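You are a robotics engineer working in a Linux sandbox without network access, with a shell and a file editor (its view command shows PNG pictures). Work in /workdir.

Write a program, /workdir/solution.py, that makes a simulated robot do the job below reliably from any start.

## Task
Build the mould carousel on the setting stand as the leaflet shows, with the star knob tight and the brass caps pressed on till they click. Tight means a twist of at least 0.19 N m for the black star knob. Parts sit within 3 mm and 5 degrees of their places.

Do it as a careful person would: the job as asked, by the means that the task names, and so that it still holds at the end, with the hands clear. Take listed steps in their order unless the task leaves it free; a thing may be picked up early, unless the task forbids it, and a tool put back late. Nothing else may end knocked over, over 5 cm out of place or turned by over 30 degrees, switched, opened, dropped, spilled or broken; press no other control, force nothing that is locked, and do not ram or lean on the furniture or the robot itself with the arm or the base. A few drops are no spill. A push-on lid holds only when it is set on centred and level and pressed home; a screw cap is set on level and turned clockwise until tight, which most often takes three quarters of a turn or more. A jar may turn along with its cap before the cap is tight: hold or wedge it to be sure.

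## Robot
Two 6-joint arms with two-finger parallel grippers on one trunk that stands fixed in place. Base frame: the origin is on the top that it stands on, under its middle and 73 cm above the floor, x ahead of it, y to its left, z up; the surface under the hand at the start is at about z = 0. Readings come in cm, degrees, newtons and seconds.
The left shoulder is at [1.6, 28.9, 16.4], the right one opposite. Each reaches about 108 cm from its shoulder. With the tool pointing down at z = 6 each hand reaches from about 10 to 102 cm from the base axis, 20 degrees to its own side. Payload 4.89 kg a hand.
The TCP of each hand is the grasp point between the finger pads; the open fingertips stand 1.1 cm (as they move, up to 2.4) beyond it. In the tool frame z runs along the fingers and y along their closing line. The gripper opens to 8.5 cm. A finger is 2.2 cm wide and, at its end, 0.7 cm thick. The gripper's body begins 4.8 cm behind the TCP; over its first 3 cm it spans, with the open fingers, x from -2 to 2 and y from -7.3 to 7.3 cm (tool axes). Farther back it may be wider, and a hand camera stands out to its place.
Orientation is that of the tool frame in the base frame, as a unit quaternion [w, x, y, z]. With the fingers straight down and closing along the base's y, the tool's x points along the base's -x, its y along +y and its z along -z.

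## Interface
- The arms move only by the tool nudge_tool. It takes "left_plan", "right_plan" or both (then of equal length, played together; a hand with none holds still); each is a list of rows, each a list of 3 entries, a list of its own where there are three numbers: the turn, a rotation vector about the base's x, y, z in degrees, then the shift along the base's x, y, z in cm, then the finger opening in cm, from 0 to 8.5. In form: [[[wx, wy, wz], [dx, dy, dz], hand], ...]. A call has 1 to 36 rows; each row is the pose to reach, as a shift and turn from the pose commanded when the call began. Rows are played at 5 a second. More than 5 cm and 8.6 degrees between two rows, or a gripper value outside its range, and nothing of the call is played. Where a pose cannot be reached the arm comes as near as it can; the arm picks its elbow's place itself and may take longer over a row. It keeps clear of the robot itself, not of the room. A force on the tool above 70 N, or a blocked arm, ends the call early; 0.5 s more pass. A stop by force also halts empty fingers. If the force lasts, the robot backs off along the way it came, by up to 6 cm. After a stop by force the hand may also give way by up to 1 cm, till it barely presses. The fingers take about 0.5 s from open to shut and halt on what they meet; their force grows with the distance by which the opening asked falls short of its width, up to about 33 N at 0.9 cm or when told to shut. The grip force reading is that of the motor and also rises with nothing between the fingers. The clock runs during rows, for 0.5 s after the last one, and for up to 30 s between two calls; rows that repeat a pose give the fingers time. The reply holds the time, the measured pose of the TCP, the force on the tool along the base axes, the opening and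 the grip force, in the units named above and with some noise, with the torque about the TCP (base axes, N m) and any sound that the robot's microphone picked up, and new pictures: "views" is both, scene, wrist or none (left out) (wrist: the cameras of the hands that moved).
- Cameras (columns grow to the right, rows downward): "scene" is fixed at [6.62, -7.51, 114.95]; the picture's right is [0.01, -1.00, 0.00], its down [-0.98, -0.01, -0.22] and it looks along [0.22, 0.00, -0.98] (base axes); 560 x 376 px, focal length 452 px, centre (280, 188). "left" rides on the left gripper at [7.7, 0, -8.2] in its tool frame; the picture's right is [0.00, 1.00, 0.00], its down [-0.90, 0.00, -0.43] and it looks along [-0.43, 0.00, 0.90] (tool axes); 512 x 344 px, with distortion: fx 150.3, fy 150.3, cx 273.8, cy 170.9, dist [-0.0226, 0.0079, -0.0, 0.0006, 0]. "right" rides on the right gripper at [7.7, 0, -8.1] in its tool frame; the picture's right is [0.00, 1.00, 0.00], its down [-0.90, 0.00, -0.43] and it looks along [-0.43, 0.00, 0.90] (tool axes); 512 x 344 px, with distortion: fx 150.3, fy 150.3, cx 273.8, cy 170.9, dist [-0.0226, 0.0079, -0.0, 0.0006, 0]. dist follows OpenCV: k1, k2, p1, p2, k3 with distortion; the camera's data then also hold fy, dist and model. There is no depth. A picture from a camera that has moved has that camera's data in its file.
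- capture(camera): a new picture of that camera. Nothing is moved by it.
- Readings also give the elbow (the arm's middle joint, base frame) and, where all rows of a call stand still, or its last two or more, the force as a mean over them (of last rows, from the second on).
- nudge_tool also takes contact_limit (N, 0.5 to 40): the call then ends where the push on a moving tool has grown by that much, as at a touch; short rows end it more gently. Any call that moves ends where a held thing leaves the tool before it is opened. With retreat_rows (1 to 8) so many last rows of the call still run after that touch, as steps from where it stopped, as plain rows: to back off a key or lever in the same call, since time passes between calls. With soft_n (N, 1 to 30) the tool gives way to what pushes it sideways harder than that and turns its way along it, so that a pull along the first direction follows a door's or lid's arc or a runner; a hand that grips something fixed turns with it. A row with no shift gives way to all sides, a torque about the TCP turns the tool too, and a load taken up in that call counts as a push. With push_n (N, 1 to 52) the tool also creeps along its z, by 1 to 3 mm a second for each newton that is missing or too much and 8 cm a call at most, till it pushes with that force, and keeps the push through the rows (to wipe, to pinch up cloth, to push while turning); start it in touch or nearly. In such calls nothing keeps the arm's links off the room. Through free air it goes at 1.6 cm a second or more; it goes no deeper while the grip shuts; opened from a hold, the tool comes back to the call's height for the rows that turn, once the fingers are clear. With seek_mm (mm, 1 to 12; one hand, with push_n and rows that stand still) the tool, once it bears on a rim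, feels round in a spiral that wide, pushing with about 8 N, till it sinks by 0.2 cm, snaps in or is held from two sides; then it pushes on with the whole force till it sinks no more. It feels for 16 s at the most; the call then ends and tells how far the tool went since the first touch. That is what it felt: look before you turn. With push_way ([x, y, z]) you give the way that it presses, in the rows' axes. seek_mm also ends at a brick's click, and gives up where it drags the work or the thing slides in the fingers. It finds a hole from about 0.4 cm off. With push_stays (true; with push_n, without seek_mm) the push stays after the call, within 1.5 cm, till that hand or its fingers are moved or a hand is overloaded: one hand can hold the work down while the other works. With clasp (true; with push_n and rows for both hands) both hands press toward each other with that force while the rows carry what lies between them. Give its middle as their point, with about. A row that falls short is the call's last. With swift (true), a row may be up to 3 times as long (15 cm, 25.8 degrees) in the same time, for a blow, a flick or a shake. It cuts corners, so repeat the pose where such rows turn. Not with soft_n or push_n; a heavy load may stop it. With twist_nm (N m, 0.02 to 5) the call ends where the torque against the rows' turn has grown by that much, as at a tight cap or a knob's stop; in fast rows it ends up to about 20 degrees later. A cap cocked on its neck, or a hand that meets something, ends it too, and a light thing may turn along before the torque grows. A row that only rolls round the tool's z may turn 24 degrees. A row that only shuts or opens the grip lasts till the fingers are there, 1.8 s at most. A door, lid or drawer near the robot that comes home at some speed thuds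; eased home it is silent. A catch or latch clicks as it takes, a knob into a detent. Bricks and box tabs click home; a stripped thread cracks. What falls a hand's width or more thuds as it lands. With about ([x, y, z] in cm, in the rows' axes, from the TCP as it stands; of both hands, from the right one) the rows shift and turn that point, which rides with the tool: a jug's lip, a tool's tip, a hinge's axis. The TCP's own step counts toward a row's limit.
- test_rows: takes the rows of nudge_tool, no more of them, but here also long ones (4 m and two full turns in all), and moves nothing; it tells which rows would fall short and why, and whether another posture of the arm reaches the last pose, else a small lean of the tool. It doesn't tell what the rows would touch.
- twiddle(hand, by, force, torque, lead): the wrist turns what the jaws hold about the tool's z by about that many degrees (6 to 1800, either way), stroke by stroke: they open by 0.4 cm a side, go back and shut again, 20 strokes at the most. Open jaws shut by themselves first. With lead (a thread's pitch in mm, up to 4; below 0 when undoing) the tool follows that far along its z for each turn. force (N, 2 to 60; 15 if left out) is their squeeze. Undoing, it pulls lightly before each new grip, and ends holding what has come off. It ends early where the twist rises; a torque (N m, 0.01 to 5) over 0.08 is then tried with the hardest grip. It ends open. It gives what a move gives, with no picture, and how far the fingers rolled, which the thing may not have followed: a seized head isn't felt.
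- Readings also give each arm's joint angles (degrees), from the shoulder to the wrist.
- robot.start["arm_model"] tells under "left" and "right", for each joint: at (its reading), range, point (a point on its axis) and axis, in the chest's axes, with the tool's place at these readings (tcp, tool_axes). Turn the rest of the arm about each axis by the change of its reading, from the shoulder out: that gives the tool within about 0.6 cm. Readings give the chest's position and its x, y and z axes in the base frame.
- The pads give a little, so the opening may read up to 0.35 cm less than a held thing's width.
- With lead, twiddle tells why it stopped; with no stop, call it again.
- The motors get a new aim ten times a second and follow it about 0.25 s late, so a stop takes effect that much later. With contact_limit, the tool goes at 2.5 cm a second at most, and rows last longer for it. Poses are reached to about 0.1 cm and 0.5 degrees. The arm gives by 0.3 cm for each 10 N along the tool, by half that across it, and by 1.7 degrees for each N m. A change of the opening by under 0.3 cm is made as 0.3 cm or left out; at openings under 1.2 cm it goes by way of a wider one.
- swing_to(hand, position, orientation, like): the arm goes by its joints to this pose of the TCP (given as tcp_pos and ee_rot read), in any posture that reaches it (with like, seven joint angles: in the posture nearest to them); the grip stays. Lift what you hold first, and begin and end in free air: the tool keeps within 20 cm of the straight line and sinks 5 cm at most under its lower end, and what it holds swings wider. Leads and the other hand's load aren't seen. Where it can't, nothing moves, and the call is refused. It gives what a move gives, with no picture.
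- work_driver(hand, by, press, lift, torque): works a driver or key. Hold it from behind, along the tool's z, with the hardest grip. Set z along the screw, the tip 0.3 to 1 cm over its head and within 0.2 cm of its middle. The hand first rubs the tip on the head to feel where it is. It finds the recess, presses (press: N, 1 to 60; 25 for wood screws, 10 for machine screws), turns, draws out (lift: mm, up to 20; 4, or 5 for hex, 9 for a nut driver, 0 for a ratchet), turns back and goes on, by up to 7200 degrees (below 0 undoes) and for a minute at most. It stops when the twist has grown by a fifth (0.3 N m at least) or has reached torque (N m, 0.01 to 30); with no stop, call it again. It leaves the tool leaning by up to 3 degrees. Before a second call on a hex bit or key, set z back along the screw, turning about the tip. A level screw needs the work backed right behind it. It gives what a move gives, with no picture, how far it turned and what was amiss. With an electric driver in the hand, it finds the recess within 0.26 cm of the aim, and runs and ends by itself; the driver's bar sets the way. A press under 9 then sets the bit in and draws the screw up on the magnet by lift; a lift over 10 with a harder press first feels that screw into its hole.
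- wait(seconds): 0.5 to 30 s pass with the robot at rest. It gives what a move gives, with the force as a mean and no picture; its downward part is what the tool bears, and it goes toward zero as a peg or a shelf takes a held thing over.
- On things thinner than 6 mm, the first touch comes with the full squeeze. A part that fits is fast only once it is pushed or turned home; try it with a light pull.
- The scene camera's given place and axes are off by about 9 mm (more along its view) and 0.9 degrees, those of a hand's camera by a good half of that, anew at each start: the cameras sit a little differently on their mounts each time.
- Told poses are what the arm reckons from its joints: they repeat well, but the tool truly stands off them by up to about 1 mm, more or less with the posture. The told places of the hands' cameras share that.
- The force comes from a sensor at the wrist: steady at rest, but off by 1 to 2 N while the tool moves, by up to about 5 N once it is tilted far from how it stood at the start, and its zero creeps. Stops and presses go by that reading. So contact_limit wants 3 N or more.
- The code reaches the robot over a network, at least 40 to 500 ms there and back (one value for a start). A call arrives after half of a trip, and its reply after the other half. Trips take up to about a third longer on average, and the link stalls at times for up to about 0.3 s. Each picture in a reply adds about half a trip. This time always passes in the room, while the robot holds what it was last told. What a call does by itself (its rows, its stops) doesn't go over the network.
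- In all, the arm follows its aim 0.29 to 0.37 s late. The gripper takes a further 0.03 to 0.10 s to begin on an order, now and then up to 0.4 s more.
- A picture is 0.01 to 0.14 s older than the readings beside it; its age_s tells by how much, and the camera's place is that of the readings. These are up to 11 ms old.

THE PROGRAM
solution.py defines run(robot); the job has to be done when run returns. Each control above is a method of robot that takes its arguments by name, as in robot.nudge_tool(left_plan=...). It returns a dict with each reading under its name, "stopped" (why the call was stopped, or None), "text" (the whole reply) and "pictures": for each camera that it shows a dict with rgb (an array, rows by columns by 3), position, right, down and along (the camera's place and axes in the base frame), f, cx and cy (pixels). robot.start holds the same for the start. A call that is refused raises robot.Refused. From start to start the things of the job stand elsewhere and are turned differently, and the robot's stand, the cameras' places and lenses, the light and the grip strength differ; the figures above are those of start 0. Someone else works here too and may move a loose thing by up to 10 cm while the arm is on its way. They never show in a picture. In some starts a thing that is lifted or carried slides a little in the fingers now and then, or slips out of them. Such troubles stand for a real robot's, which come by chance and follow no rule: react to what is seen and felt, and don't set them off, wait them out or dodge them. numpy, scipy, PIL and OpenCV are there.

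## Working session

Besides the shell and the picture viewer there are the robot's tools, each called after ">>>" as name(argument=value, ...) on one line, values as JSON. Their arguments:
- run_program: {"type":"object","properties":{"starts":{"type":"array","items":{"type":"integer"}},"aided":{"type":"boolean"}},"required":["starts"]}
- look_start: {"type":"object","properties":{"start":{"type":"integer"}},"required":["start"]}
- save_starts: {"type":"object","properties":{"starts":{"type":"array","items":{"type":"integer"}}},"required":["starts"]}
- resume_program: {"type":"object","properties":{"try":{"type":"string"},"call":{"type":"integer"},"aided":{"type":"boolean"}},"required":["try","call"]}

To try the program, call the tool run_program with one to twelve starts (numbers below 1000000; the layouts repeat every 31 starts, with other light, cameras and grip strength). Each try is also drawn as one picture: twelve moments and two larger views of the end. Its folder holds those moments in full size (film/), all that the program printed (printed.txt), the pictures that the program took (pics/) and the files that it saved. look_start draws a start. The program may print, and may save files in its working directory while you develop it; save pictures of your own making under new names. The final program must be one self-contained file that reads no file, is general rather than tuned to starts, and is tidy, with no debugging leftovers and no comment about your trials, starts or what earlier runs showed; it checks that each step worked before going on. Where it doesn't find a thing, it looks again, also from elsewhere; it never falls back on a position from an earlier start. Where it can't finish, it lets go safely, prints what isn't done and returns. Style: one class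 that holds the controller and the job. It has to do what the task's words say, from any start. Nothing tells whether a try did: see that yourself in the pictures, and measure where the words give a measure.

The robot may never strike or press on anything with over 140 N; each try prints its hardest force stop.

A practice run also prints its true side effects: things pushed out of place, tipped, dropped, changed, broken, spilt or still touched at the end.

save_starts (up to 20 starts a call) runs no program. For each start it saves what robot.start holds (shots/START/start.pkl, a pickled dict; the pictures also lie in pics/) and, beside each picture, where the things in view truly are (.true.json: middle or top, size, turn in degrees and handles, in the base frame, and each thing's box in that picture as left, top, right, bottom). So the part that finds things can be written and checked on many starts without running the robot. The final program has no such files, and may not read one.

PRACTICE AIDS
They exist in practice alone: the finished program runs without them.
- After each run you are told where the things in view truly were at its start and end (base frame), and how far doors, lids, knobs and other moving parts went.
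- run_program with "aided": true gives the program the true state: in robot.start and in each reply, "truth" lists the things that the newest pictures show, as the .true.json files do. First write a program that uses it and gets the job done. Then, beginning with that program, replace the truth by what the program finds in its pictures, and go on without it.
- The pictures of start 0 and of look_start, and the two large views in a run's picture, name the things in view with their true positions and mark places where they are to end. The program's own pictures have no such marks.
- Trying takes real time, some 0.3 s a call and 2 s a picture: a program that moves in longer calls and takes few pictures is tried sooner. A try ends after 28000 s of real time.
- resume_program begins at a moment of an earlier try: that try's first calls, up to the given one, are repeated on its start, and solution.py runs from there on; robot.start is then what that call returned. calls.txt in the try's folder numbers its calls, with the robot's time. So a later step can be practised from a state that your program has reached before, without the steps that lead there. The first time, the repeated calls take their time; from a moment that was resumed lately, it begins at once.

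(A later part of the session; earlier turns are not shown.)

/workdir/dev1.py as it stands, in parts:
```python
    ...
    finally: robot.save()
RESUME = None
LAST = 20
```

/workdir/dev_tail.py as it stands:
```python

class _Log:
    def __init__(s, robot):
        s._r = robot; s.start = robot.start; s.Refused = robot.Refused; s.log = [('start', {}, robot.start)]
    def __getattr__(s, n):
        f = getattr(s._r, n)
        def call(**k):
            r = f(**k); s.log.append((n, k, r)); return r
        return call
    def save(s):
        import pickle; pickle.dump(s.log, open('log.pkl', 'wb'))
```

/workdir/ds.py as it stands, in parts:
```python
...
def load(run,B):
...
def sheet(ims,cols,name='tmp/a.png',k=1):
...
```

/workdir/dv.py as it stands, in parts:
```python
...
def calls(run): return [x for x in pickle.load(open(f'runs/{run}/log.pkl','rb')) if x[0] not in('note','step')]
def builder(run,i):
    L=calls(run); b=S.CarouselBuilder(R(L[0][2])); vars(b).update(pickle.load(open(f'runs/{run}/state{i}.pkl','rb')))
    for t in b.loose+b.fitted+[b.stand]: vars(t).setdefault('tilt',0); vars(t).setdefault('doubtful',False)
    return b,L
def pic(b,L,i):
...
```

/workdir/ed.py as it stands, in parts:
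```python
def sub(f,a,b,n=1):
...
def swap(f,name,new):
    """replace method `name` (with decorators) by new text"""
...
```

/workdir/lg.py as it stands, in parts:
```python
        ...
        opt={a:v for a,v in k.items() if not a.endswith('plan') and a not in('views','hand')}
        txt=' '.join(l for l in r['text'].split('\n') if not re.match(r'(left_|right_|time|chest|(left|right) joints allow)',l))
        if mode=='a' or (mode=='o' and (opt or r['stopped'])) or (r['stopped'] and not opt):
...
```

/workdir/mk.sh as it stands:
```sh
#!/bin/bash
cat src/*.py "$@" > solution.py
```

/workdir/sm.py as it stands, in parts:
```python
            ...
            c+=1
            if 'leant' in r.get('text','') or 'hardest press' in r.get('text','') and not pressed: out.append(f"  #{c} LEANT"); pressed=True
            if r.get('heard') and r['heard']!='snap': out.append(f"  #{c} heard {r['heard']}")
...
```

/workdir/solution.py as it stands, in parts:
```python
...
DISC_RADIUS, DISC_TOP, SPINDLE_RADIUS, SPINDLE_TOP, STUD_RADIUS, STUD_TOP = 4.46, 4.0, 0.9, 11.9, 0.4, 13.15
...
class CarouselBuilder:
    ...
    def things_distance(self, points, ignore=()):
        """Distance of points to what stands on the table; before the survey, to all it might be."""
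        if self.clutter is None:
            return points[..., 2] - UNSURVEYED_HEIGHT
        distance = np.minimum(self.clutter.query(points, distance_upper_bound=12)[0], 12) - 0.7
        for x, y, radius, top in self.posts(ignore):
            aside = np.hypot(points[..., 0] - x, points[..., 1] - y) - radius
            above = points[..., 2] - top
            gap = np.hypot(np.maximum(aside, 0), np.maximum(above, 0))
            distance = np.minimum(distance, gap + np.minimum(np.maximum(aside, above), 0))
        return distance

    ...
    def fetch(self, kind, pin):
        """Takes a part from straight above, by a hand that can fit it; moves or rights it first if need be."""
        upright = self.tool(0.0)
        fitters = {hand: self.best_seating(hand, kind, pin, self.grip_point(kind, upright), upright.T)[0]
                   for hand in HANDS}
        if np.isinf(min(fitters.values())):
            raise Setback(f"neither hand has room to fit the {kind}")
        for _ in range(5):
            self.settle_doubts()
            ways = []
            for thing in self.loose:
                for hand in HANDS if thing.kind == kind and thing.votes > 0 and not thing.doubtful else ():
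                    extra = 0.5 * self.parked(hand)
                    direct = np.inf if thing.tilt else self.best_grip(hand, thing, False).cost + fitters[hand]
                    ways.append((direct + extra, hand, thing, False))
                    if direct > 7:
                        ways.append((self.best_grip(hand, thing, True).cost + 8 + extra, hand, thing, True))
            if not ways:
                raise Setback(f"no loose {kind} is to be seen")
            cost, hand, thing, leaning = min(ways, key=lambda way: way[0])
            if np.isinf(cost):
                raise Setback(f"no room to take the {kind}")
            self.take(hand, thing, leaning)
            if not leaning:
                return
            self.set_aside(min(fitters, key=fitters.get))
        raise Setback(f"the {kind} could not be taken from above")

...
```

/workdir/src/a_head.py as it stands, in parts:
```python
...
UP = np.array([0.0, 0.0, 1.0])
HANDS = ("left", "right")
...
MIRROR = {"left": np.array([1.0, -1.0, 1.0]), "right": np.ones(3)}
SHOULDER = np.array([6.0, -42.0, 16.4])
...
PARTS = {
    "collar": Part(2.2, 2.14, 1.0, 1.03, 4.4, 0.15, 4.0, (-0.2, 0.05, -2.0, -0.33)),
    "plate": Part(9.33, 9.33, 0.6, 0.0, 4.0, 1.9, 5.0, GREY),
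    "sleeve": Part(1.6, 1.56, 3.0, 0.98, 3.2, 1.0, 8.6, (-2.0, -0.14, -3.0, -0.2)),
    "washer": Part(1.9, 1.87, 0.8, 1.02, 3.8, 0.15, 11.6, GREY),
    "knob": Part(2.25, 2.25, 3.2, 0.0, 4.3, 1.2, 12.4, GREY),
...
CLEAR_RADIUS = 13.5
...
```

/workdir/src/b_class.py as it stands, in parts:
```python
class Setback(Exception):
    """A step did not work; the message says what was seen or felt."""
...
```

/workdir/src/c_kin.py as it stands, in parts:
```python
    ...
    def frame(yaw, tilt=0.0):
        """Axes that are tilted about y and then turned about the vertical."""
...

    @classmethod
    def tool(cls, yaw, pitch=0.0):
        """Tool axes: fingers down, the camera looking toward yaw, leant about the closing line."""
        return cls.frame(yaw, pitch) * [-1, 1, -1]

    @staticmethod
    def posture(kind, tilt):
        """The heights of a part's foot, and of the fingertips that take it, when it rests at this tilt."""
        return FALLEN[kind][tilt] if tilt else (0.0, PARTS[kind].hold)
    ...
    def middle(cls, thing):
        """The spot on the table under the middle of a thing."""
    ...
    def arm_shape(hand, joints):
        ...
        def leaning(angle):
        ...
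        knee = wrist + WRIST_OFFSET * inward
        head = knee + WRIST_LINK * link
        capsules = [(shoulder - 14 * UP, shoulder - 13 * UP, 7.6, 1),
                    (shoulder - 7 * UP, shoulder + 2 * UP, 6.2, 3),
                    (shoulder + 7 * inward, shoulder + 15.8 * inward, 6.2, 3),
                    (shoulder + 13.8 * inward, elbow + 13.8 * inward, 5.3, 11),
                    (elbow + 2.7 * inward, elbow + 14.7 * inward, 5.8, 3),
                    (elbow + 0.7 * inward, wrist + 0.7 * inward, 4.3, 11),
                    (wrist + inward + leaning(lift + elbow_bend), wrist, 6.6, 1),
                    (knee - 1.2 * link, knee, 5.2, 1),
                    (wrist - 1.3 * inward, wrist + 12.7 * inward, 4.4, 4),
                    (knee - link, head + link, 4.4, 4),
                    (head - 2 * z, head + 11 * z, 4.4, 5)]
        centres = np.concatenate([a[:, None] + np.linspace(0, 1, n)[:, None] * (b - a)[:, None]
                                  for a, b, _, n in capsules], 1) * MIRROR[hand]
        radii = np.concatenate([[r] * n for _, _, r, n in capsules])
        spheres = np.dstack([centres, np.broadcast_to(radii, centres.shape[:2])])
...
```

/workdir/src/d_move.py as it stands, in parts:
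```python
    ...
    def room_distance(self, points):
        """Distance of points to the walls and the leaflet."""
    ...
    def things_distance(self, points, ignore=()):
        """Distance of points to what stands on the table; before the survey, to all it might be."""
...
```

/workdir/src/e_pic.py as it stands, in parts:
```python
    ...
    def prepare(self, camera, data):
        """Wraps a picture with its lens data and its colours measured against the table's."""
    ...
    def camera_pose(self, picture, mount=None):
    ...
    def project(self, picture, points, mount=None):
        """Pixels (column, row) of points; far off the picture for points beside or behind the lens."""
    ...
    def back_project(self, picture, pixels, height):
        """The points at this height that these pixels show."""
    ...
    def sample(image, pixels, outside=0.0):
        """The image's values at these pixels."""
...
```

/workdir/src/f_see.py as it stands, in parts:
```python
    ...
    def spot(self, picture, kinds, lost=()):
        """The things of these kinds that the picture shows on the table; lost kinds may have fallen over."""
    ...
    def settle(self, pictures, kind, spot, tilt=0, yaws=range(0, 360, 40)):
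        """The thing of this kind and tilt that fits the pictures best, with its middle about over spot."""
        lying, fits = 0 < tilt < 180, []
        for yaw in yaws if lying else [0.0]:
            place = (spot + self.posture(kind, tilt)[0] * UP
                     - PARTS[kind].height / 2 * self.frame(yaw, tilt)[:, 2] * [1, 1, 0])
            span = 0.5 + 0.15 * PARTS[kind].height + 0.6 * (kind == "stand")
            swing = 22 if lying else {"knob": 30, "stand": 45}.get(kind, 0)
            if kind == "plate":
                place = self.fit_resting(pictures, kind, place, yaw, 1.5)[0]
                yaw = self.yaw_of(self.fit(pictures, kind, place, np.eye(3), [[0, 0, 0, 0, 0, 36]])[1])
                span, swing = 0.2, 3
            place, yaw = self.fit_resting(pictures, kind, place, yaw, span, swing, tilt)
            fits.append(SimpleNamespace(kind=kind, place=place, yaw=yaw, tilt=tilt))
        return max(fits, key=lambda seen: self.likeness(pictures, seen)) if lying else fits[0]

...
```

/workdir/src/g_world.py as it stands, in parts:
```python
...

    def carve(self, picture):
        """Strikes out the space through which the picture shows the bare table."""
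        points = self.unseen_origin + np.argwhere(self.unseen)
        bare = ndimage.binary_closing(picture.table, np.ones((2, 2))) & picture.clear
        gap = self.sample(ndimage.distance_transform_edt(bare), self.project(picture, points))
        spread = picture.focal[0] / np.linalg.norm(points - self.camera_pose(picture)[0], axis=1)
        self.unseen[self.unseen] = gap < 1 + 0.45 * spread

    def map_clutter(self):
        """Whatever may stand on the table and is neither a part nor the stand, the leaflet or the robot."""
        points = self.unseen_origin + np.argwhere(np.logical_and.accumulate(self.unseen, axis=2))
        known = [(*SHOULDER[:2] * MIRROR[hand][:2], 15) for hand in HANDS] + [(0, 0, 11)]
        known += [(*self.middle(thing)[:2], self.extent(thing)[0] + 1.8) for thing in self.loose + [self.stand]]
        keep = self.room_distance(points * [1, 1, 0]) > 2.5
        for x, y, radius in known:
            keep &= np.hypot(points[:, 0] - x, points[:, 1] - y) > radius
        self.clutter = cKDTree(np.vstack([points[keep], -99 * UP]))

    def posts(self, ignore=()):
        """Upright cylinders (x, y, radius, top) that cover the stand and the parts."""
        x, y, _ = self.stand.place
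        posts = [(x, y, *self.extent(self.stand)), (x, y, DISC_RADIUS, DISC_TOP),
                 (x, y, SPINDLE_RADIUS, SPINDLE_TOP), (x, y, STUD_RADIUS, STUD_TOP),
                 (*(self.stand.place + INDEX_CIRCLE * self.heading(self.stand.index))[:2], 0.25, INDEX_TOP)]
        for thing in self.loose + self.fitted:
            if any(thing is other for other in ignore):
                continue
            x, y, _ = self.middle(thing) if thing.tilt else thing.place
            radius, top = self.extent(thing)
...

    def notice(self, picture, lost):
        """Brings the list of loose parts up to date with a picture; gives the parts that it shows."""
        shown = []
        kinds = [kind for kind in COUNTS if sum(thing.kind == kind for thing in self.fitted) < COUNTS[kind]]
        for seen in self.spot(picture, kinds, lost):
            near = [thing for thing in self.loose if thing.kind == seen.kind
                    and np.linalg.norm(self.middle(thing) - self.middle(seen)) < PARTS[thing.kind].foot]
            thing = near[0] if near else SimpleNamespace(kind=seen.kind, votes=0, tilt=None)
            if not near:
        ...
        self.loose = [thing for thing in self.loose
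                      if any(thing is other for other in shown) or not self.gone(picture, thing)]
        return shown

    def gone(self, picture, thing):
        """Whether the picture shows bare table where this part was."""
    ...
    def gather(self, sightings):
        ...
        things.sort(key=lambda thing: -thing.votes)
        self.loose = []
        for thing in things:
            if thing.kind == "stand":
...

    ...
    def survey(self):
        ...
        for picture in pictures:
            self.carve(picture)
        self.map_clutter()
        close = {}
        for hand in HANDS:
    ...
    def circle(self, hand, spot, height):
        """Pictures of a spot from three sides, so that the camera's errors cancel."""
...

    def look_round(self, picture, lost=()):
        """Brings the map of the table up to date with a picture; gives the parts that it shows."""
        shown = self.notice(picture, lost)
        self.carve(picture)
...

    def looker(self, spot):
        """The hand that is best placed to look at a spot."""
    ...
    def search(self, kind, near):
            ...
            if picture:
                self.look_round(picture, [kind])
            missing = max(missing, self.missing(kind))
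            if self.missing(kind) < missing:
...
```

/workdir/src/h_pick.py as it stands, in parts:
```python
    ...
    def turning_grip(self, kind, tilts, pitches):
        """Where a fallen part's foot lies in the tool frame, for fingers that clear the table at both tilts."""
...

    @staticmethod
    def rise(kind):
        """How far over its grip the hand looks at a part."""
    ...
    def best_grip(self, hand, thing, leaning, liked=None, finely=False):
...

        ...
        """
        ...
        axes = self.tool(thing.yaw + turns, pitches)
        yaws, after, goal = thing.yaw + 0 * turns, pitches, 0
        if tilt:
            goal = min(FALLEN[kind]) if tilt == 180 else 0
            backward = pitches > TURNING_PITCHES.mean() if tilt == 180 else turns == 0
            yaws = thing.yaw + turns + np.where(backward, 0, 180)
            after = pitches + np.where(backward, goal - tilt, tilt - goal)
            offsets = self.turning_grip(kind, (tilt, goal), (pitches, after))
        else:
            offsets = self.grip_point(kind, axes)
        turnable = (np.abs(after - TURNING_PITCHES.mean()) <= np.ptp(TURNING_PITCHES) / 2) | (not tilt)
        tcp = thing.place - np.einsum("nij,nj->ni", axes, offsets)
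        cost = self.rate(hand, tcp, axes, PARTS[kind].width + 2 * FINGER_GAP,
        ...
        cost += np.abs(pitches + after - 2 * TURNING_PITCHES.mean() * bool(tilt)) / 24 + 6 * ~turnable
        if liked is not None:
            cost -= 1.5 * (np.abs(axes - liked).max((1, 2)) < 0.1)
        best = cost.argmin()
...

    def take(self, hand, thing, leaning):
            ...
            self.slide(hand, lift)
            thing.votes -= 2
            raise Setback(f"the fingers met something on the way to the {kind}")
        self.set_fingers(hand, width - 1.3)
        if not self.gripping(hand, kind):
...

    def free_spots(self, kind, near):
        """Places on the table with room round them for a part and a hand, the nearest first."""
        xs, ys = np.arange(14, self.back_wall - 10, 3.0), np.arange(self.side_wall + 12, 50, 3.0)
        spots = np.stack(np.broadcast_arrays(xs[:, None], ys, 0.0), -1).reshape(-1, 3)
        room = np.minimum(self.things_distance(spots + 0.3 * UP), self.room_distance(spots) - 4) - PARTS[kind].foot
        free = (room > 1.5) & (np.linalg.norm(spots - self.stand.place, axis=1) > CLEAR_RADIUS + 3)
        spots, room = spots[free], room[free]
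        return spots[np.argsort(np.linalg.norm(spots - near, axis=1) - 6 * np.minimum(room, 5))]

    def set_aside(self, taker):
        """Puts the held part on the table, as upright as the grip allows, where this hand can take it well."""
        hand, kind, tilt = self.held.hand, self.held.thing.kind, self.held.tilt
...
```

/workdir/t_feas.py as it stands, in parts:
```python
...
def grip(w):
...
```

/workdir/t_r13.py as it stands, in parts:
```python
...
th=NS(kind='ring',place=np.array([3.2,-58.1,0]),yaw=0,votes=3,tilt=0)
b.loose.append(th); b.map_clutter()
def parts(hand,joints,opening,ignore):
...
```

View /workdir/tmp/a.png

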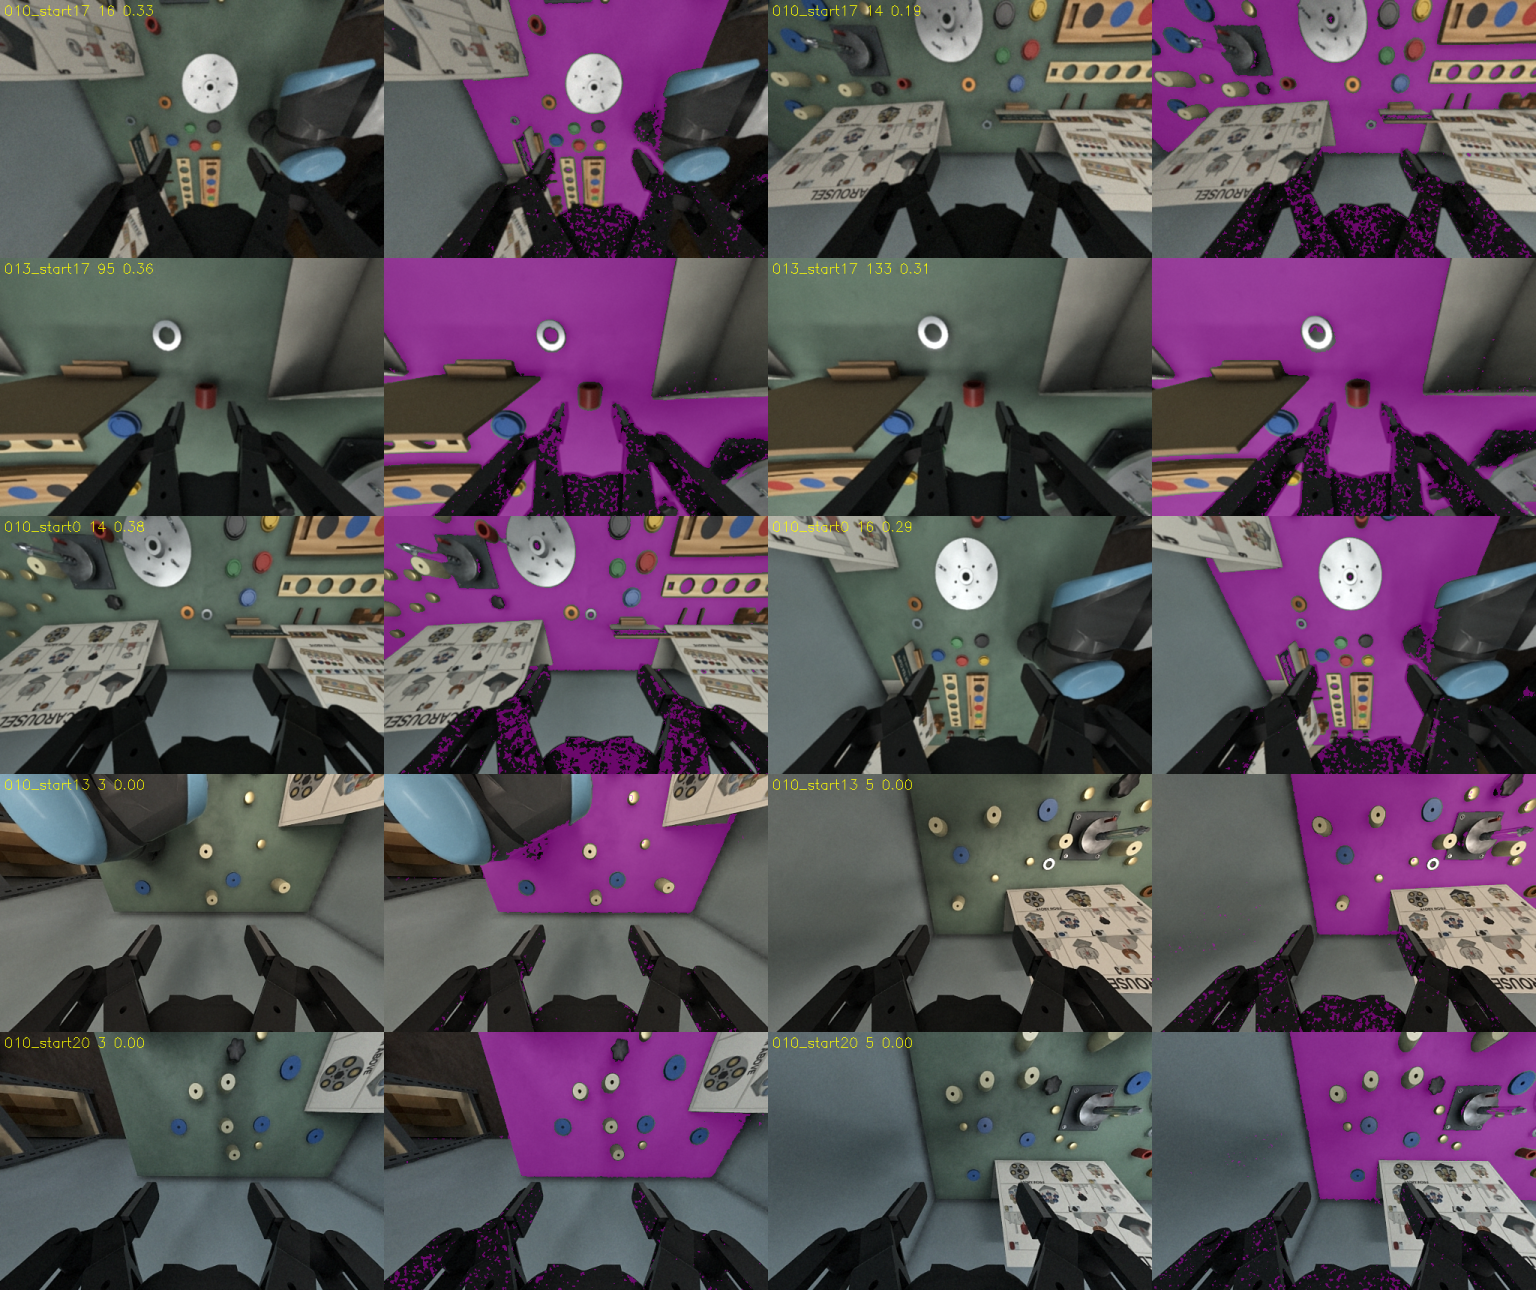

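```bash
cd /workdir && cat > tmp/p.py <<'EOF'
from ed import *
sub('c_kin','(wrist + inward + leaning(lift + elbow_bend), wrist, 6.6, 1)','(wrist + 1.3 * inward + leaning(lift + elbow_bend), wrist, 7.0, 1)')
swap('g_world','carve','''
    def carve(self, picture):
        """Strikes out the space through which the picture shows the bare table."""
        points = self.unseen_origin + np.argwhere(self.unseen)
        rays = points - self.camera_pose(picture)[0]
        lengths = np.linalg.norm(rays, axis=1)
        bare = ndimage.binary_closing(picture.table, np.ones((2, 2))) & picture.clear
        gap = self.sample(ndimage.distance_transform_edt(bare), self.project(picture, points))
        self.unseen[self.unseen] = (gap < 1 + 0.55 * picture.focal[0] / lengths) | (rays[:, 2] > -0.35 * lengths)
''')
swap('g_world','map_clutter','''
    def map_clutter(self):
        """Whatever may stand or lean on the table and is neither a part nor the stand, the leaflet or the robot."""
        ground = self.unseen_origin + np.insert(np.indices(self.unseen.shape[:2]), 2, 0, 0).transpose(1, 2, 0)

        def within(radius, x, y):
            return np.hypot(ground[..., 0] - x, ground[..., 1] - y) < radius

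        for thing in self.loose + [self.stand]:
            radius, top = self.extent(thing)
            self.unseen[within(radius + 1.8, *self.middle(thing)[:2]), :int(top) + 2] = False
        feet = self.unseen[..., 0] & (self.room_distance(ground) > 2.5) & ~within(11, 0, 0)
        for hand in HANDS:
            feet &= ~within(15, *(SHOULDER * MIRROR[hand])[:2])
        layers = [feet]
        for level in range(1, self.unseen.shape[2]):
            reach = ndimage.maximum_filter(layers[-1], 3) & ndimage.maximum_filter(feet, 2 * min(level // 3, 3) + 3)
            layers.append(reach & self.unseen[..., level])
        self.clutter = cKDTree(np.vstack([self.unseen_origin + np.argwhere(np.dstack(layers)), -99 * UP]))
''')
sub('h_pick','''        yaws, after, goal = thing.yaw + 0 * turns, pitches, 0
''','''        yaws, after, goal, feet = thing.yaw + 0 * turns, pitches, 0, thing.place
''')
sub('h_pick','''if tilt == 180 else turns == 0
''','''if tilt == 180 or kind == "sleeve" else turns == 0
''')
sub('h_pick','''            offsets = self.turning_grip(kind, (tilt, goal), (pitches, after))
''','''            offsets = self.turning_grip(kind, (tilt, goal), (pitches, after))
            feet = self.foot_for(kind, self.middle(thing), yaws, tilt)
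''')
sub('h_pick','tcp = thing.place - np.einsum','tcp = feet - np.einsum')
sub('h_pick','''        if liked is not None:
''','''        for bumped_tcp, bumped_axes in self.bumps:
            cost += 9 * ((np.linalg.norm(tcp - bumped_tcp, axis=1) < 3) & (np.abs(axes - bumped_axes).max((1, 2)) < 0.5))
        if liked is not None:
''')
sub('h_pick','''            thing.votes -= 2
            raise Setback(f"the fingers met''','''            thing.votes -= 2
            self.bumps.append((grip.tcp, grip.axes))
            raise Setback(f"the fingers met''')
sub('b_class','''        self.loose = []
''','''        self.bumps = []
        self.loose = []
''')
sub('c_kin','''    @staticmethod
    def extent(thing):''','''    @classmethod
    def foot_for(cls, kind, spot, yaw, tilt):
        """Where the foot of a part is that rests at this yaw and tilt with its middle over spot."""
        lever = PARTS[kind].height / 2 * cls.frame(yaw, tilt)[..., 2] * [1, 1, 0]
        return spot + cls.posture(kind, tilt)[0] * UP - lever

    @staticmethod
    def extent(thing):''')
sub('f_see','''            place = (spot + self.posture(kind, tilt)[0] * UP
                     - PARTS[kind].height / 2 * self.frame(yaw, tilt)[:, 2] * [1, 1, 0])
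''','''            place = self.foot_for(kind, spot, yaw, tilt)
''')
swap('h_pick','free_spots','''
    def free_spots(self, kind, near):
        """Places on the table with room round them for a part and a hand, the nearest and roomiest first."""
        xs, ys = np.arange(14, self.back_wall - 10, 3.0), np.arange(self.side_wall + 12, 50, 3.0)
        spots = np.stack(np.broadcast_arrays(xs[:, None], ys, 0.0), -1).reshape(-1, 3)
        room = np.minimum(self.things_distance(spots + 0.3 * UP), self.room_distance(spots) - 4) - PARTS[kind].foot
        headroom = np.minimum(self.things_distance(spots + 12 * UP), self.room_distance(spots + 12 * UP))
        free = (room > 1.5) & (np.linalg.norm(spots - self.stand.place, axis=1) > CLEAR_RADIUS + 3)
        cost = np.linalg.norm(spots - near, axis=1) - 6 * np.minimum(room, 5) - 5 * np.minimum(headroom, 11)
        return spots[free][np.argsort(cost[free])]
''')
EOF
PYTHONPATH=. python3 tmp/p.py; ./mk.sh dev1.py dev_tail.py; cat > t_cl.py <<'EOF'
from dv import *
import sys,time
ims=[]
for run,more in (('010_start17',['011_start17','013_start17']),('010_start0',[]),('010_start13',[]),('010_start20',[])):
    b,L=builder(run,0); b.bumps=[]
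    b.unseen[:]=True
    def show():
        pts=b.clutter.data[:-1]; A=np.zeros(b.unseen.shape[:2]); ij=np.round(pts-b.unseen_origin).astype(int); np.maximum.at(A,(ij[:,0],ij[:,1]),ij[:,2]+1)
        A=np.pad(A,((0,85-A.shape[0]),(0,190-A.shape[1])))
        im=cv2.resize(cv2.applyColorMap(np.clip(A*12,0,255).astype(np.uint8),cv2.COLORMAP_TURBO)[::-1,::-1,::-1],None,fx=3,fy=3,interpolation=0)
        for t in b.loose:
            u=t.place-b.unseen_origin; cv2.circle(im,(int(3*(189.5-u[1])),int(3*(84.5-u[0]))),int(3*S.PARTS[t.kind].foot),(255,255,255))
        ims.append(im)
    caps=[i for i,x in enumerate(L) if x[0]=='capture']
    b.readings=L[0][2]
    for h in S.HANDS: b.carve(b.prepare(h,L[0][2]['pictures'][h]))
    for i in caps[:10]: b.carve(pic(b,L,i))
    t=time.time(); b.map_clutter(); print(time.time()-t); show()
    for M in ([calls(m) for m in more] or [L]):
        for i,x in enumerate(M):
            if x[0]=='capture': b.carve(pic(b,M,i))
    b.map_clutter(); show()
sheet(ims,2)
EOF
python3 t_cl.py
```

```text
0.029656410217285156
0.028469085693359375
0.03724503517150879
0.053527116775512695
```

View /workdir/tmp/a.png

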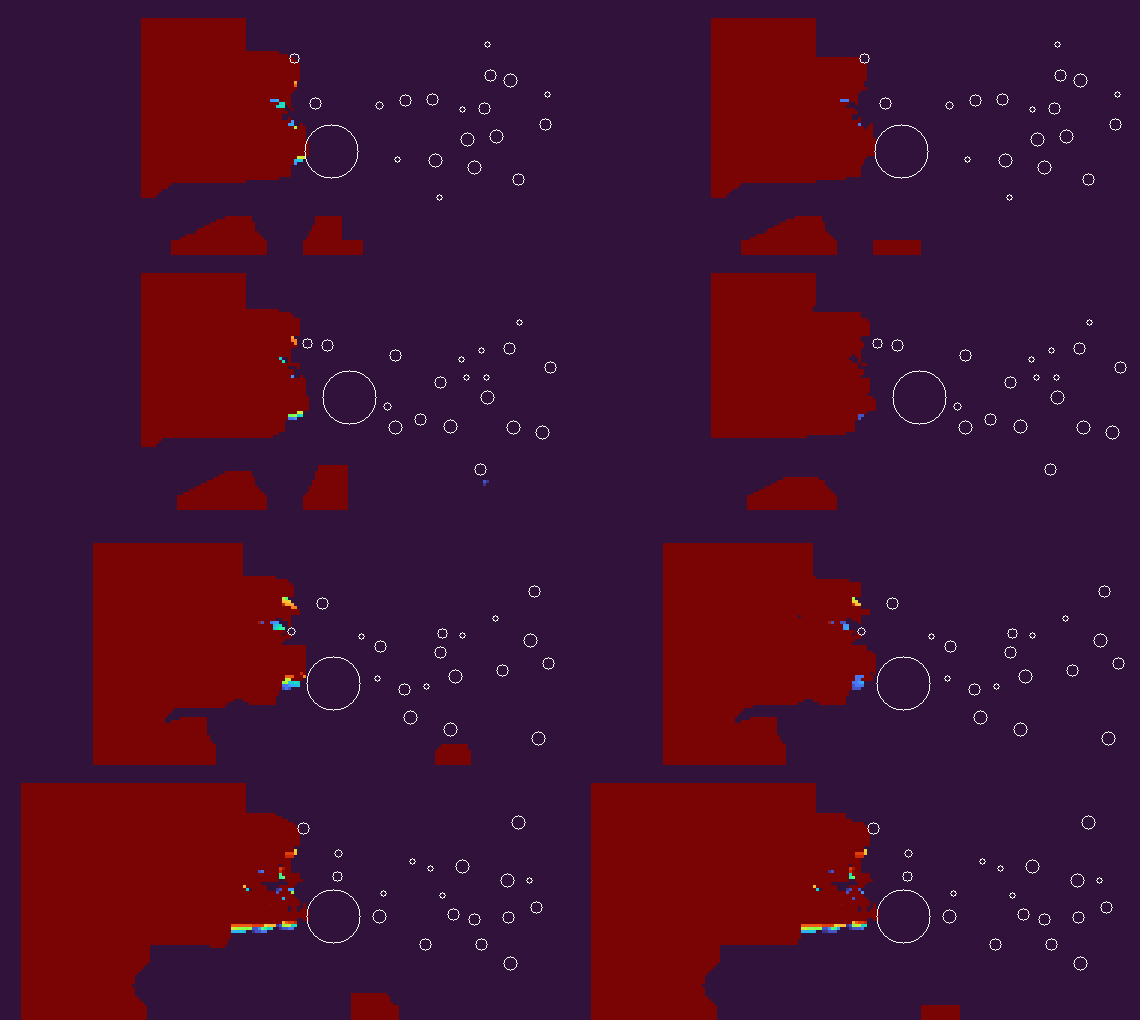

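```bash
cd /workdir && cat > tmp/p.py <<'EOF'
from ed import *
swap('g_world','map_clutter','''
    def map_clutter(self):
        """Whatever may stand on the table and is neither a part nor the stand, the leaflet or the robot."""
        ground = self.unseen_origin + np.insert(np.indices(self.unseen.shape[:2]), 2, 0, 0).transpose(1, 2, 0)
        known = [(*SHOULDER[:2] * MIRROR[hand][:2], 15) for hand in HANDS] + [(0, 0, 11)]
        known += [(*self.middle(thing)[:2], self.extent(thing)[0] + 1.8) for thing in self.loose + [self.stand]]
        self.unseen[self.room_distance(ground) < 2.5] = False
        for x, y, radius in known:
            self.unseen[np.hypot(ground[..., 0] - x, ground[..., 1] - y) < radius] = False
        self.unseen = np.logical_and.accumulate(self.unseen, axis=2)
        self.clutter = cKDTree(np.vstack([self.unseen_origin + np.argwhere(self.unseen), -99 * UP]))
''')
EOF
PYTHONPATH=. python3 tmp/p.py; ./mk.sh dev1.py dev_tail.py; python3 t_cl.py
```

```text
0.017226696014404297
0.015018701553344727
0.02620220184326172
0.03477144241333008
```

View /workdir/tmp/a.png

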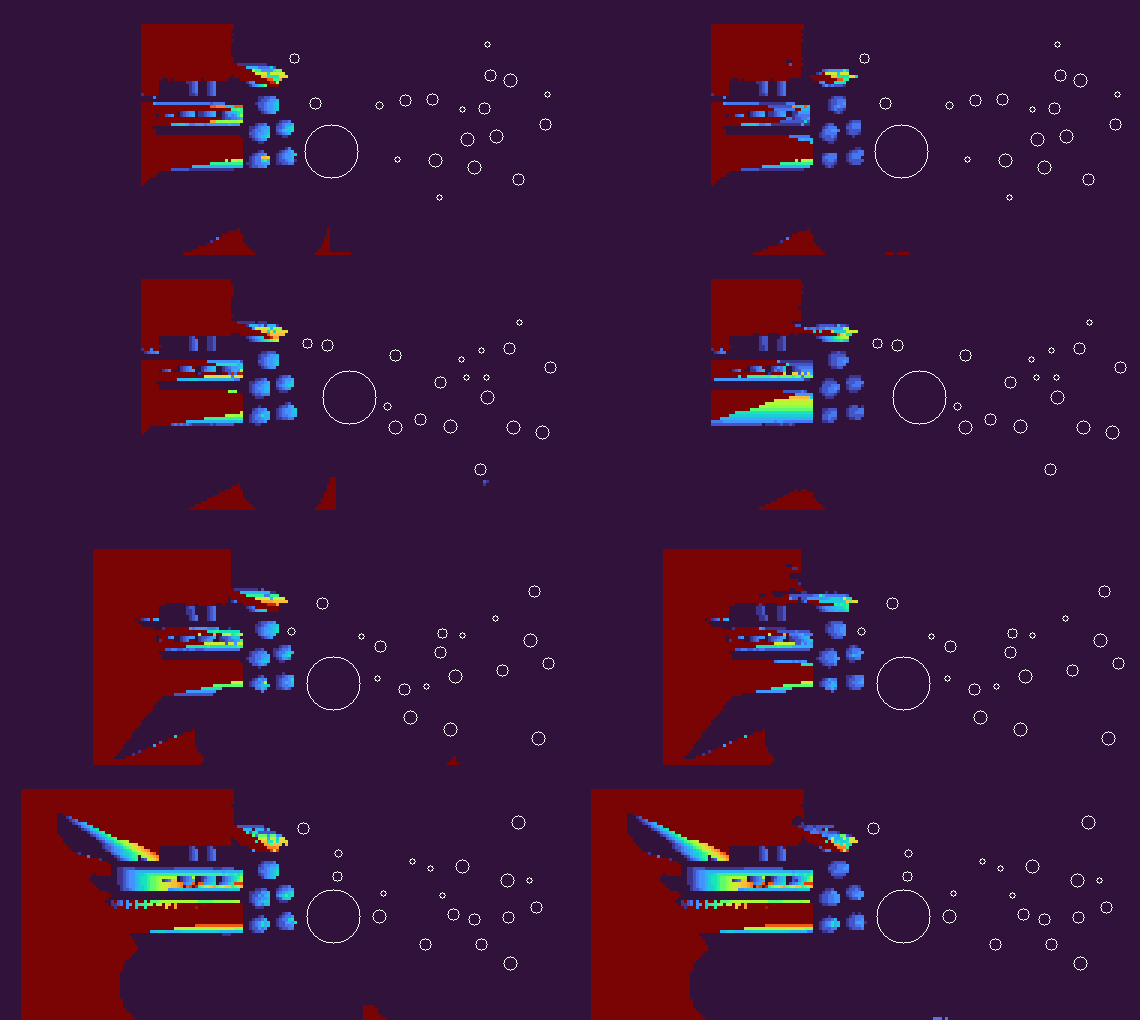

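```bash
cd /workdir && python3 - <<'EOF'
from dv import *
b,L=builder('013_start17',2); b.bumps=[]
def ray(p,u):
    a=b.back_project(p,np.array(u,float),0)[0]; o=b.camera_pose(p)[0]; return o,(a-o)/np.linalg.norm(a-o)
def tri(R):
    A=sum(np.eye(3)-np.outer(d,d) for o,d in R); x=np.linalg.solve(A,sum((np.eye(3)-np.outer(d,d))@o for o,d in R)); return x,[np.linalg.norm(np.cross(x-o,d)).round(2) for o,d in R]
p,q,s=pic(b,L,153),pic(b,L,133),pic(b,L,158)
print(tri([ray(p,(298,52)),ray(q,(115,253)),ray(s,(318,50))]),tri([ray(p,(279,81)),ray(q,(209,161))]))
for run in('010_start17','010_start0','010_start13','010_start20'):
    b,L=builder(run,0); b.unseen[:]=True
    caps=[i for i,x in enumerate(L) if x[0]=='capture']
    b.readings=L[0][2]
    for h in S.HANDS: b.carve(b.prepare(h,L[0][2]['pictures'][h]))
    for i in caps[:10]: b.carve(pic(b,L,i))
    b.map_clutter(); H=b.unseen.sum(2); j=int(40-b.unseen_origin[1]); print(run); print(H[63:55:-1,j+14:j-2:-1])
EOF
```

```text
(array([53.98, 40.57, 12.18]), [np.float64(0.23), np.float64(0.3), np.float64(0.47)]) (array([53.66, 40.74,  0.8 ]), [np.float64(0.3), np.float64(0.3)])
010_start17
[[ 1  1  1  1  1  1  0  0  0  0  0  0  0  0  0  0]
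 [ 5  5  5  3  3  3  3  6  2  0  0  0  0  0  0  0]
 [27 10  8  8  4  4  4  4  8  9  9  0  0  0  0  0]
 [27 27 12 12 12 12  6 12 12 12 12 12  0  0  0  0]
 [27 27 27 27 14 14  7  7  7  7 13 13 13  0  0  0]
 [27 27 27 27 27 27 17 17  8  8 15  0  0  0  0  0]
 [ 3  4 27 27 27 27 27 19 19 10  0  0  0  0  0  0]
 [ 1  3  4  6  7  9 27 27 21 21  0  0  0  0  0  0]]
010_start0
[[ 0  0  0  0  0  0  0  0  0  0  0  0  0  0  0  0]
 [ 1  1  0  1  1  1  0  0  0  0  0  0  0  0  0  0]
 [ 5  5  5  3  5  1  5  5  5  1  0  0  0  0  0  0]
 [27  4 12 12 12 12 10  5 10 10 10  0  0  0  0  0]
 [27 27 27 27 14 14  6 13  6 13 13 13 13  0  0  0]
 [27 27 27 27 27 27 17 14 14 14 14 14  0  0  0  0]
 [ 2  3  4  5  6 27 27 19 15 15  0  0  0  0  0  0]
 [ 1  2  3  4  6  7  8  9 10 11  0  0  0  0  0  0]]
010_start13
[[27 27 27 27 27 27 27 27 27 27  0  0  0  0  0  0]
 [27 27 27 27 27 27 27 27 27 27  0  0  0  0  0  0]
 [27 27 27 27 27 27 27 27 27 27  0  0  0  0  0  0]
 [27 27 27 27 27 27 27 27 27 27  0  0  0  0  0  0]
 [27 27 27 27 27 27 27 27 27 27  0  0  0  0  0  0]
 [27 27 27 27 27 27 27 27 27 27 27  1  1  1  1  1]
 [27 27 27 27 27 27 27 27 27 27 27 27 27  5  5  5]
 [27 27 27 27 27 27 27 27 27 27 27 27 27 27 27  8]]
010_start20
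[[27 27 27 27 27 27 27 27 27 27 27 27 27 27 27 27]
 [27 27 27 27 27 27 27 27 27 27 27 27 27 27 27 27]
 [27 27 27 27 27 27 27 27 27 27 27 27 27 27 27 27]
 [27 27 27 27 27 27 27 27 27 27 27 27 27 27 27 27]
 [27 27 27 27 27 27 27 27 27 27 27 27 27 27 27 27]
 [12 13 14 27 27 27 27 27 27 27 27 27 27 27 27 27]
 [10 12 13 14 15 27 27 27 27 27  0  0  0  0  0  0]
 [ 8 10 11 12 14 15 16 27 27 27  0  0  0  0  0  0]]
```

```bash
cd /workdir && cat > tmp/p.py <<'EOF'
from ed import *
sub('d_move','distance = np.minimum(self.clutter.query(points, distance_upper_bound=12)[0], 12) - 0.7\n',
'distance = np.minimum(self.clutter.query(points, distance_upper_bound=14)[0], 14)\n        distance -= 0.7 + 0.1 * np.clip(points[..., 2], 0, 13)\n')
swap('g_world','look_round','')
sub('g_world','def notice(self, picture, lost):','def notice(self, picture, lost=()):')
sub('g_world','''not self.gone(picture, thing)]
''','''not self.gone(picture, thing)]
        self.map_clutter()
''')
sub('g_world','''                self.look_round(picture, [kind])
''','''                self.carve(picture)
                self.notice(picture, [kind])
''')
sub('h_pick','self.look_round(','self.notice(')
sub('i_fit','''            if np.isinf(cost):
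                raise Setback(f"no room to take the {kind}")
''','''            if np.isinf(cost):
                for picture in self.circle(self.looker(thing.place), thing.place, STUD_TOP + 6):
                    self.carve(picture)
                    self.notice(picture)
                raise Setback(f"no room to take the {kind}")
''')
sub('dv.py',"    return b,L","    vars(b).setdefault('bumps',[])\n    return b,L")
EOF
PYTHONPATH=. python3 tmp/p.py; ./mk.sh dev1.py dev_tail.py; sed -n '/def circle/,/def looker/p' src/g_world.py;  sed -i 's/^RESUME = None/RESUME = ("013_start17",2)/' solution.py; sed -n '205,212p' runs/013_start17/calls.txt; tail -1 runs/013_start17/calls.txt
```

```text
    def circle(self, hand, spot, height):
        """Pictures of a spot from three sides, so that the camera's errors cancel."""
        pictures = [self.go_and_look(hand, spot, yaw, height) for yaw in (-120, 0, 120)]
        return [picture for picture in pictures if picture]

    def looker(self, spot):
205 563.7 s nudge_tool
206 565.1 s nudge_tool
207 570.2 s nudge_tool
208 571.9 s nudge_tool
209 574.2 s nudge_tool
210 574.6 s capture
211 580.6 s nudge_tool
212 581.0 s capture
416 1131.3 s nudge_tool
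```

```bash
cd /workdir && python3 - <<'EOF'
from dv import *
b,L=builder('010_start17',0); b.unseen[:]=True
caps=[i for i,x in enumerate(L) if x[0]=='capture']
b.readings=L[0][2]
for h in S.HANDS: b.carve(b.prepare(h,L[0][2]['pictures'][h]))
for i in caps[:10]: b.carve(pic(b,L,i))
b.map_clutter()
f='runs/013_start17/state2.pkl'; d=pickle.load(open(f,'rb')); d['unseen']=b.unseen; d['clutter']=b.clutter; pickle.dump(d,open(f,'wb'))
EOF
```

```text
(no output)
```

>>> resume_program(try="013_start17", call=210)

```text
start 17: the program ran to its end; ended at 1682 s after 384 calls; force stops 1, the hardest at 70 N; side effects: cr ring3 is still touched; picture: runs/014_start17/film.png
truly, at the start (base frame, cm): bronze thrust collar middle [45.0, 31.5, 0.5], turned -154.0 degrees; carousel plate middle [28.9, 26.3, 3.5], turned 97.0 degrees; red spacer sleeve middle [44.4, 10.4, 1.5], turned 43.0 degrees; clamp washer middle [59.7, 38.4, 0.4], turned -94.0 degrees; blue seat ring middle [34.1, -28.6, 0.5], turned -107.0 degrees; nylon cup mould middle [43.3, -24.7, 2.3], turned -11.0 degrees; blue seat ring middle [23.7, -21.2, 0.5], turned 115.0 degrees; nylon cup mould middle [54.1, -26.6, 2.3], turned -177.0 degrees; blue seat ring middle [25.9, -8.5, 0.5], turned -115.0 degrees; nylon cup mould middle [19.7, -35.8, 2.3], turned 141.0 degrees; blue seat ring middle [33.1, -18.9, 0.5], turned 47.0 degrees; nylon cup mould middle [46.2, -7.5, 2.3], turned 0.0 degrees; blue seat ring middle [52.7, -33.2, 0.5], turned 93.0 degrees; nylon cup mould middle [37.9, -44.8, 2.3], turned 93.0 degrees; brass mould cap middle [64.8, -25.6, 0.7], turned 171.0 degrees; brass mould cap middle [43.0, -17.3, 0.7], turned -25.0 degrees
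truly, at the end (base frame, cm): carousel plate middle [35.7, -1.0, 8.5], turned 51.0 degrees; red spacer sleeve middle [35.7, -1.0, 10.1], turned -91.0 degrees; clamp washer middle [35.7, -1.0, 12.0], turned -61.0 degrees; blue seat ring middle [37.5, -7.4, 6.1], turned -63.0 degrees; nylon cup mould middle [43.3, -24.7, 2.3], turned -11.0 degrees; blue seat ring middle [23.7, -21.2, 0.5], turned 115.0 degrees; nylon cup mould middle [54.1, -26.6, 2.3], turned -177.0 degrees; blue seat ring middle [23.1, -11.8, 0.5], turned 156.0 degrees; nylon cup mould middle [20.5, -33.5, 2.1], turned -34.0 degrees; blue seat ring middle [37.0, -7.0, 14.8], turned 114.0 degrees; nylon cup mould middle [18.9, 1.6, 2.1], turned -64.0 degrees; blue seat ring middle [52.7, -33.2, 0.5], turned 93.0 degrees; nylon cup mould middle [37.9, -44.8, 2.3], turned 93.0 degrees; brass mould cap middle [64.8, -25.6, 0.7], turned 171.0 degrees; brass mould cap middle [43.0, -17.3, 0.7], turned -25.0 degrees; brass mould cap middle [14.0, 9.2, 0.7], turned -149.0 degrees
Traceback (most recent call last):
  File "solution.py", line 1474, in run
    keep(i); b.step(*STEPS[i])
             ~~~~~~^^^^^^^^^^^
  File "solution.py", line 1458, in step
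    raise setback
  File "solution.py", line 1453, in step
    self.mount_part(pin)
    ~~~~~~~~~~~~~~~^^^^^
  File "solution.py", line 1287, in mount_part
    self.slide_on(pin, axes)
    ~~~~~~~~~~~~~^^^^^^^^^^^
  File "solution.py", line 1340, in slide_on
    raise Setback(f"the {kind} does not slide on")
<run_path>.Setback: the ring does not slide on
```

```bash
cd /workdir && sed -i "s/ or 'hardest press' in r.get('text','') and not pressed//" sm.py; sed -i "s/r'(left_|right_|time/r'(hardest|left_|right_|time/" lg.py; python3 sm.py 014; python3 lg.py 014_start17 n | cut -c1-200 | head -90
```

```text
014_start17 step 5 calls 384 seeks 25 slips
  #159 step5: stopped in row 2 (left hand): the held thing left the tool; the commanded pose is now the measured one
  #229 step5: the ring does not slide on
  #261 step5: the ring does not slide on
  #293 step5: the ring does not slide on
  #321 step5: the ring does not slide on
  #352 step5: the ring does not slide on
  #384 step5: the ring does not slide on
   PRINT     self.slide_on(pin, axes) /     ~~~~~~~~~~~~~^^^^^^^^^^^ /   File "solution.py", line 1340, in slide_on /     raise Setback(f"the {kind} does not slide on") / <run_path>.Setback: the ring does not slide on
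  s 2 ('sleeve', None) 0
  n examined sleeve [38.13 18.36  0.  ] -0.0 0 3 [1.78 1.53]
  n slip sleeve -0.05 [ 0.11 -0.    3.36] -0.02
  n down [-0.06  0.04 -0.06]
  n seen sleeve left
  s 3 ('washer', None) 36
  n slip washer 0.18 [-0.   -0.    2.45] -0.05
  n down [-0.01 -0.   -0.06]
  n seen washer left
  s 4 ('knob', None) 66
  n slip knob 0.01 [0.02 0.   3.4 ] 0.01
  n down [-0.1   0.05  0.77]
  n seek [-0.02 -0.02  0.76]
  n stroke 120 [35.76 -0.95 13.09] 0.04
  n stroke 360 [35.7  -0.97 13.09] 0.05
  n stroke 600 [35.68 -0.99 12.97] 0.04
  n stroke 840 [35.73 -0.97 12.9 ] 0.05
  n stroke 1080 [35.7  -1.   12.83] 0.04
  n stroke 1320 [35.68 -0.99 12.71] 0.06
  n stroke 1560 [35.69 -0.97 12.62] 0.05
  n twist -0.13
  n twist 0.17
  n twist 0.2
  n twist 0.24
  n twist 0.28
  n twist 0.25
  n twist 0.34
  n tight 1560 13.16 [35.7  -0.94 12.5 ]
  n seen knob left
  s 5 ('ring', 0) 147
  n slip ring -0.02 [-0.03  0.    2.25] 0.02
  n aim [0.02 0.   5.  ] -0.3
159 960s l nudg 2 {} [37.68 -7.29 15.1 ] [-0.8 -0.8  0.1] [-0.02  0.01  0.  ] 3.93  2 : the held thing left the tool
  n SETBACK stopped in row 2 (left hand): the held thing left the tool; the commanded pose is now the measured one
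  n slip ring 0.04 [-0.06 -0.    2.16] -0.08
  n aim [0.05 0.01 5.  ] 0.79
  n down [ 0.05 -0.02  0.87]
  n seek [0.15 0.05 0.54]
  n seek [-0.15  0.08  0.7 ]
  n slip ring 0.05 [-0.06 -0.    2.16] -0.08
  n aim [0.01 0.   5.  ] -2.16
  n down [0.06 0.12 2.3 ]
  n seek [0.37 0.28 0.66]
  n seek [0.33 0.2  0.63]
  n SETBACK the ring does not slide on
  n slip ring 0.06 [-0.06 -0.    2.25] -0.1
  n aim [0.   0.01 5.  ] -0.65
  n down [ 0.05 -0.01  0.92]
  n seek [ 0.12 -0.07  0.75]
  n seek [0.1  0.03 0.78]
  n slip ring -0.01 [-0.06 -0.    2.25] -0.1
  n aim [0.01 0.01 5.  ] -0.82
  n down [ 0.03 -0.02  0.74]
  n seek [ 0.08 -0.06  0.73]
  n seek [-0.    0.03  0.76]
  n SETBACK the ring does not slide on
  n slip ring 0.07 [-0.05 -0.    2.25] -0.09
  n aim [0.02 0.02 5.  ] -1.85
  n down [ 0.06 -0.04  0.95]
  n seek [ 0.27 -0.03  0.81]
  n seek [ 0.2  -0.07  0.77]
  n slip ring -0.07 [-0.05 -0.    2.25] -0.09
  n aim [0.02 0.01 5.  ] -0.77
  n down [0.02 0.04 6.11]
  n seek [ 0.23 -0.    0.68]
  n seek [0.31 0.09 0.7 ]
  n SETBACK the ring does not slide on
  n slip ring 0.02 [ 0.02 -0.    2.23] -0.07
  n aim [-0.01  0.05  5.  ] 1.38
  n down [0.05 0.01 6.16]
  n seek [ 0.15 -0.07  0.8 ]
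  n seek [0.08 0.01 0.85]
  n slip ring -0.04 [ 0.02 -0.    2.23] -0.07
  n aim [0.03 0.02 5.  ] 1.37
  n down [0.04 0.03 0.79]
  n seek [ 0.16 -0.05  0.73]
  n seek [0.07 0.04 0.76]
  n SETBACK the ring does not slide on
  n slip ring 0.04 [ 0.01 -0.    2.24] -0.05
  n aim [0.   0.02 5.  ] 1.63
  n down [ 0.04 -0.03  0.89]
  n seek [-0.03  0.01  0.82]
  n seek [ 0.01 -0.09  0.76]
  n slip ring 0.02 [ 0.01 -0.    2.24] -0.05
  n aim [ 0.01 -0.02  5.  ] 0.92
  n down [-0.01  0.03  0.77]
  n seek [-0.31 -0.13  0.72]
  n seek [-0.17 -0.11  0.62]
  n SETBACK the ring does not slide on
  n slip ring -0.0 [-0.02 -0.    2.25] -0.03
```

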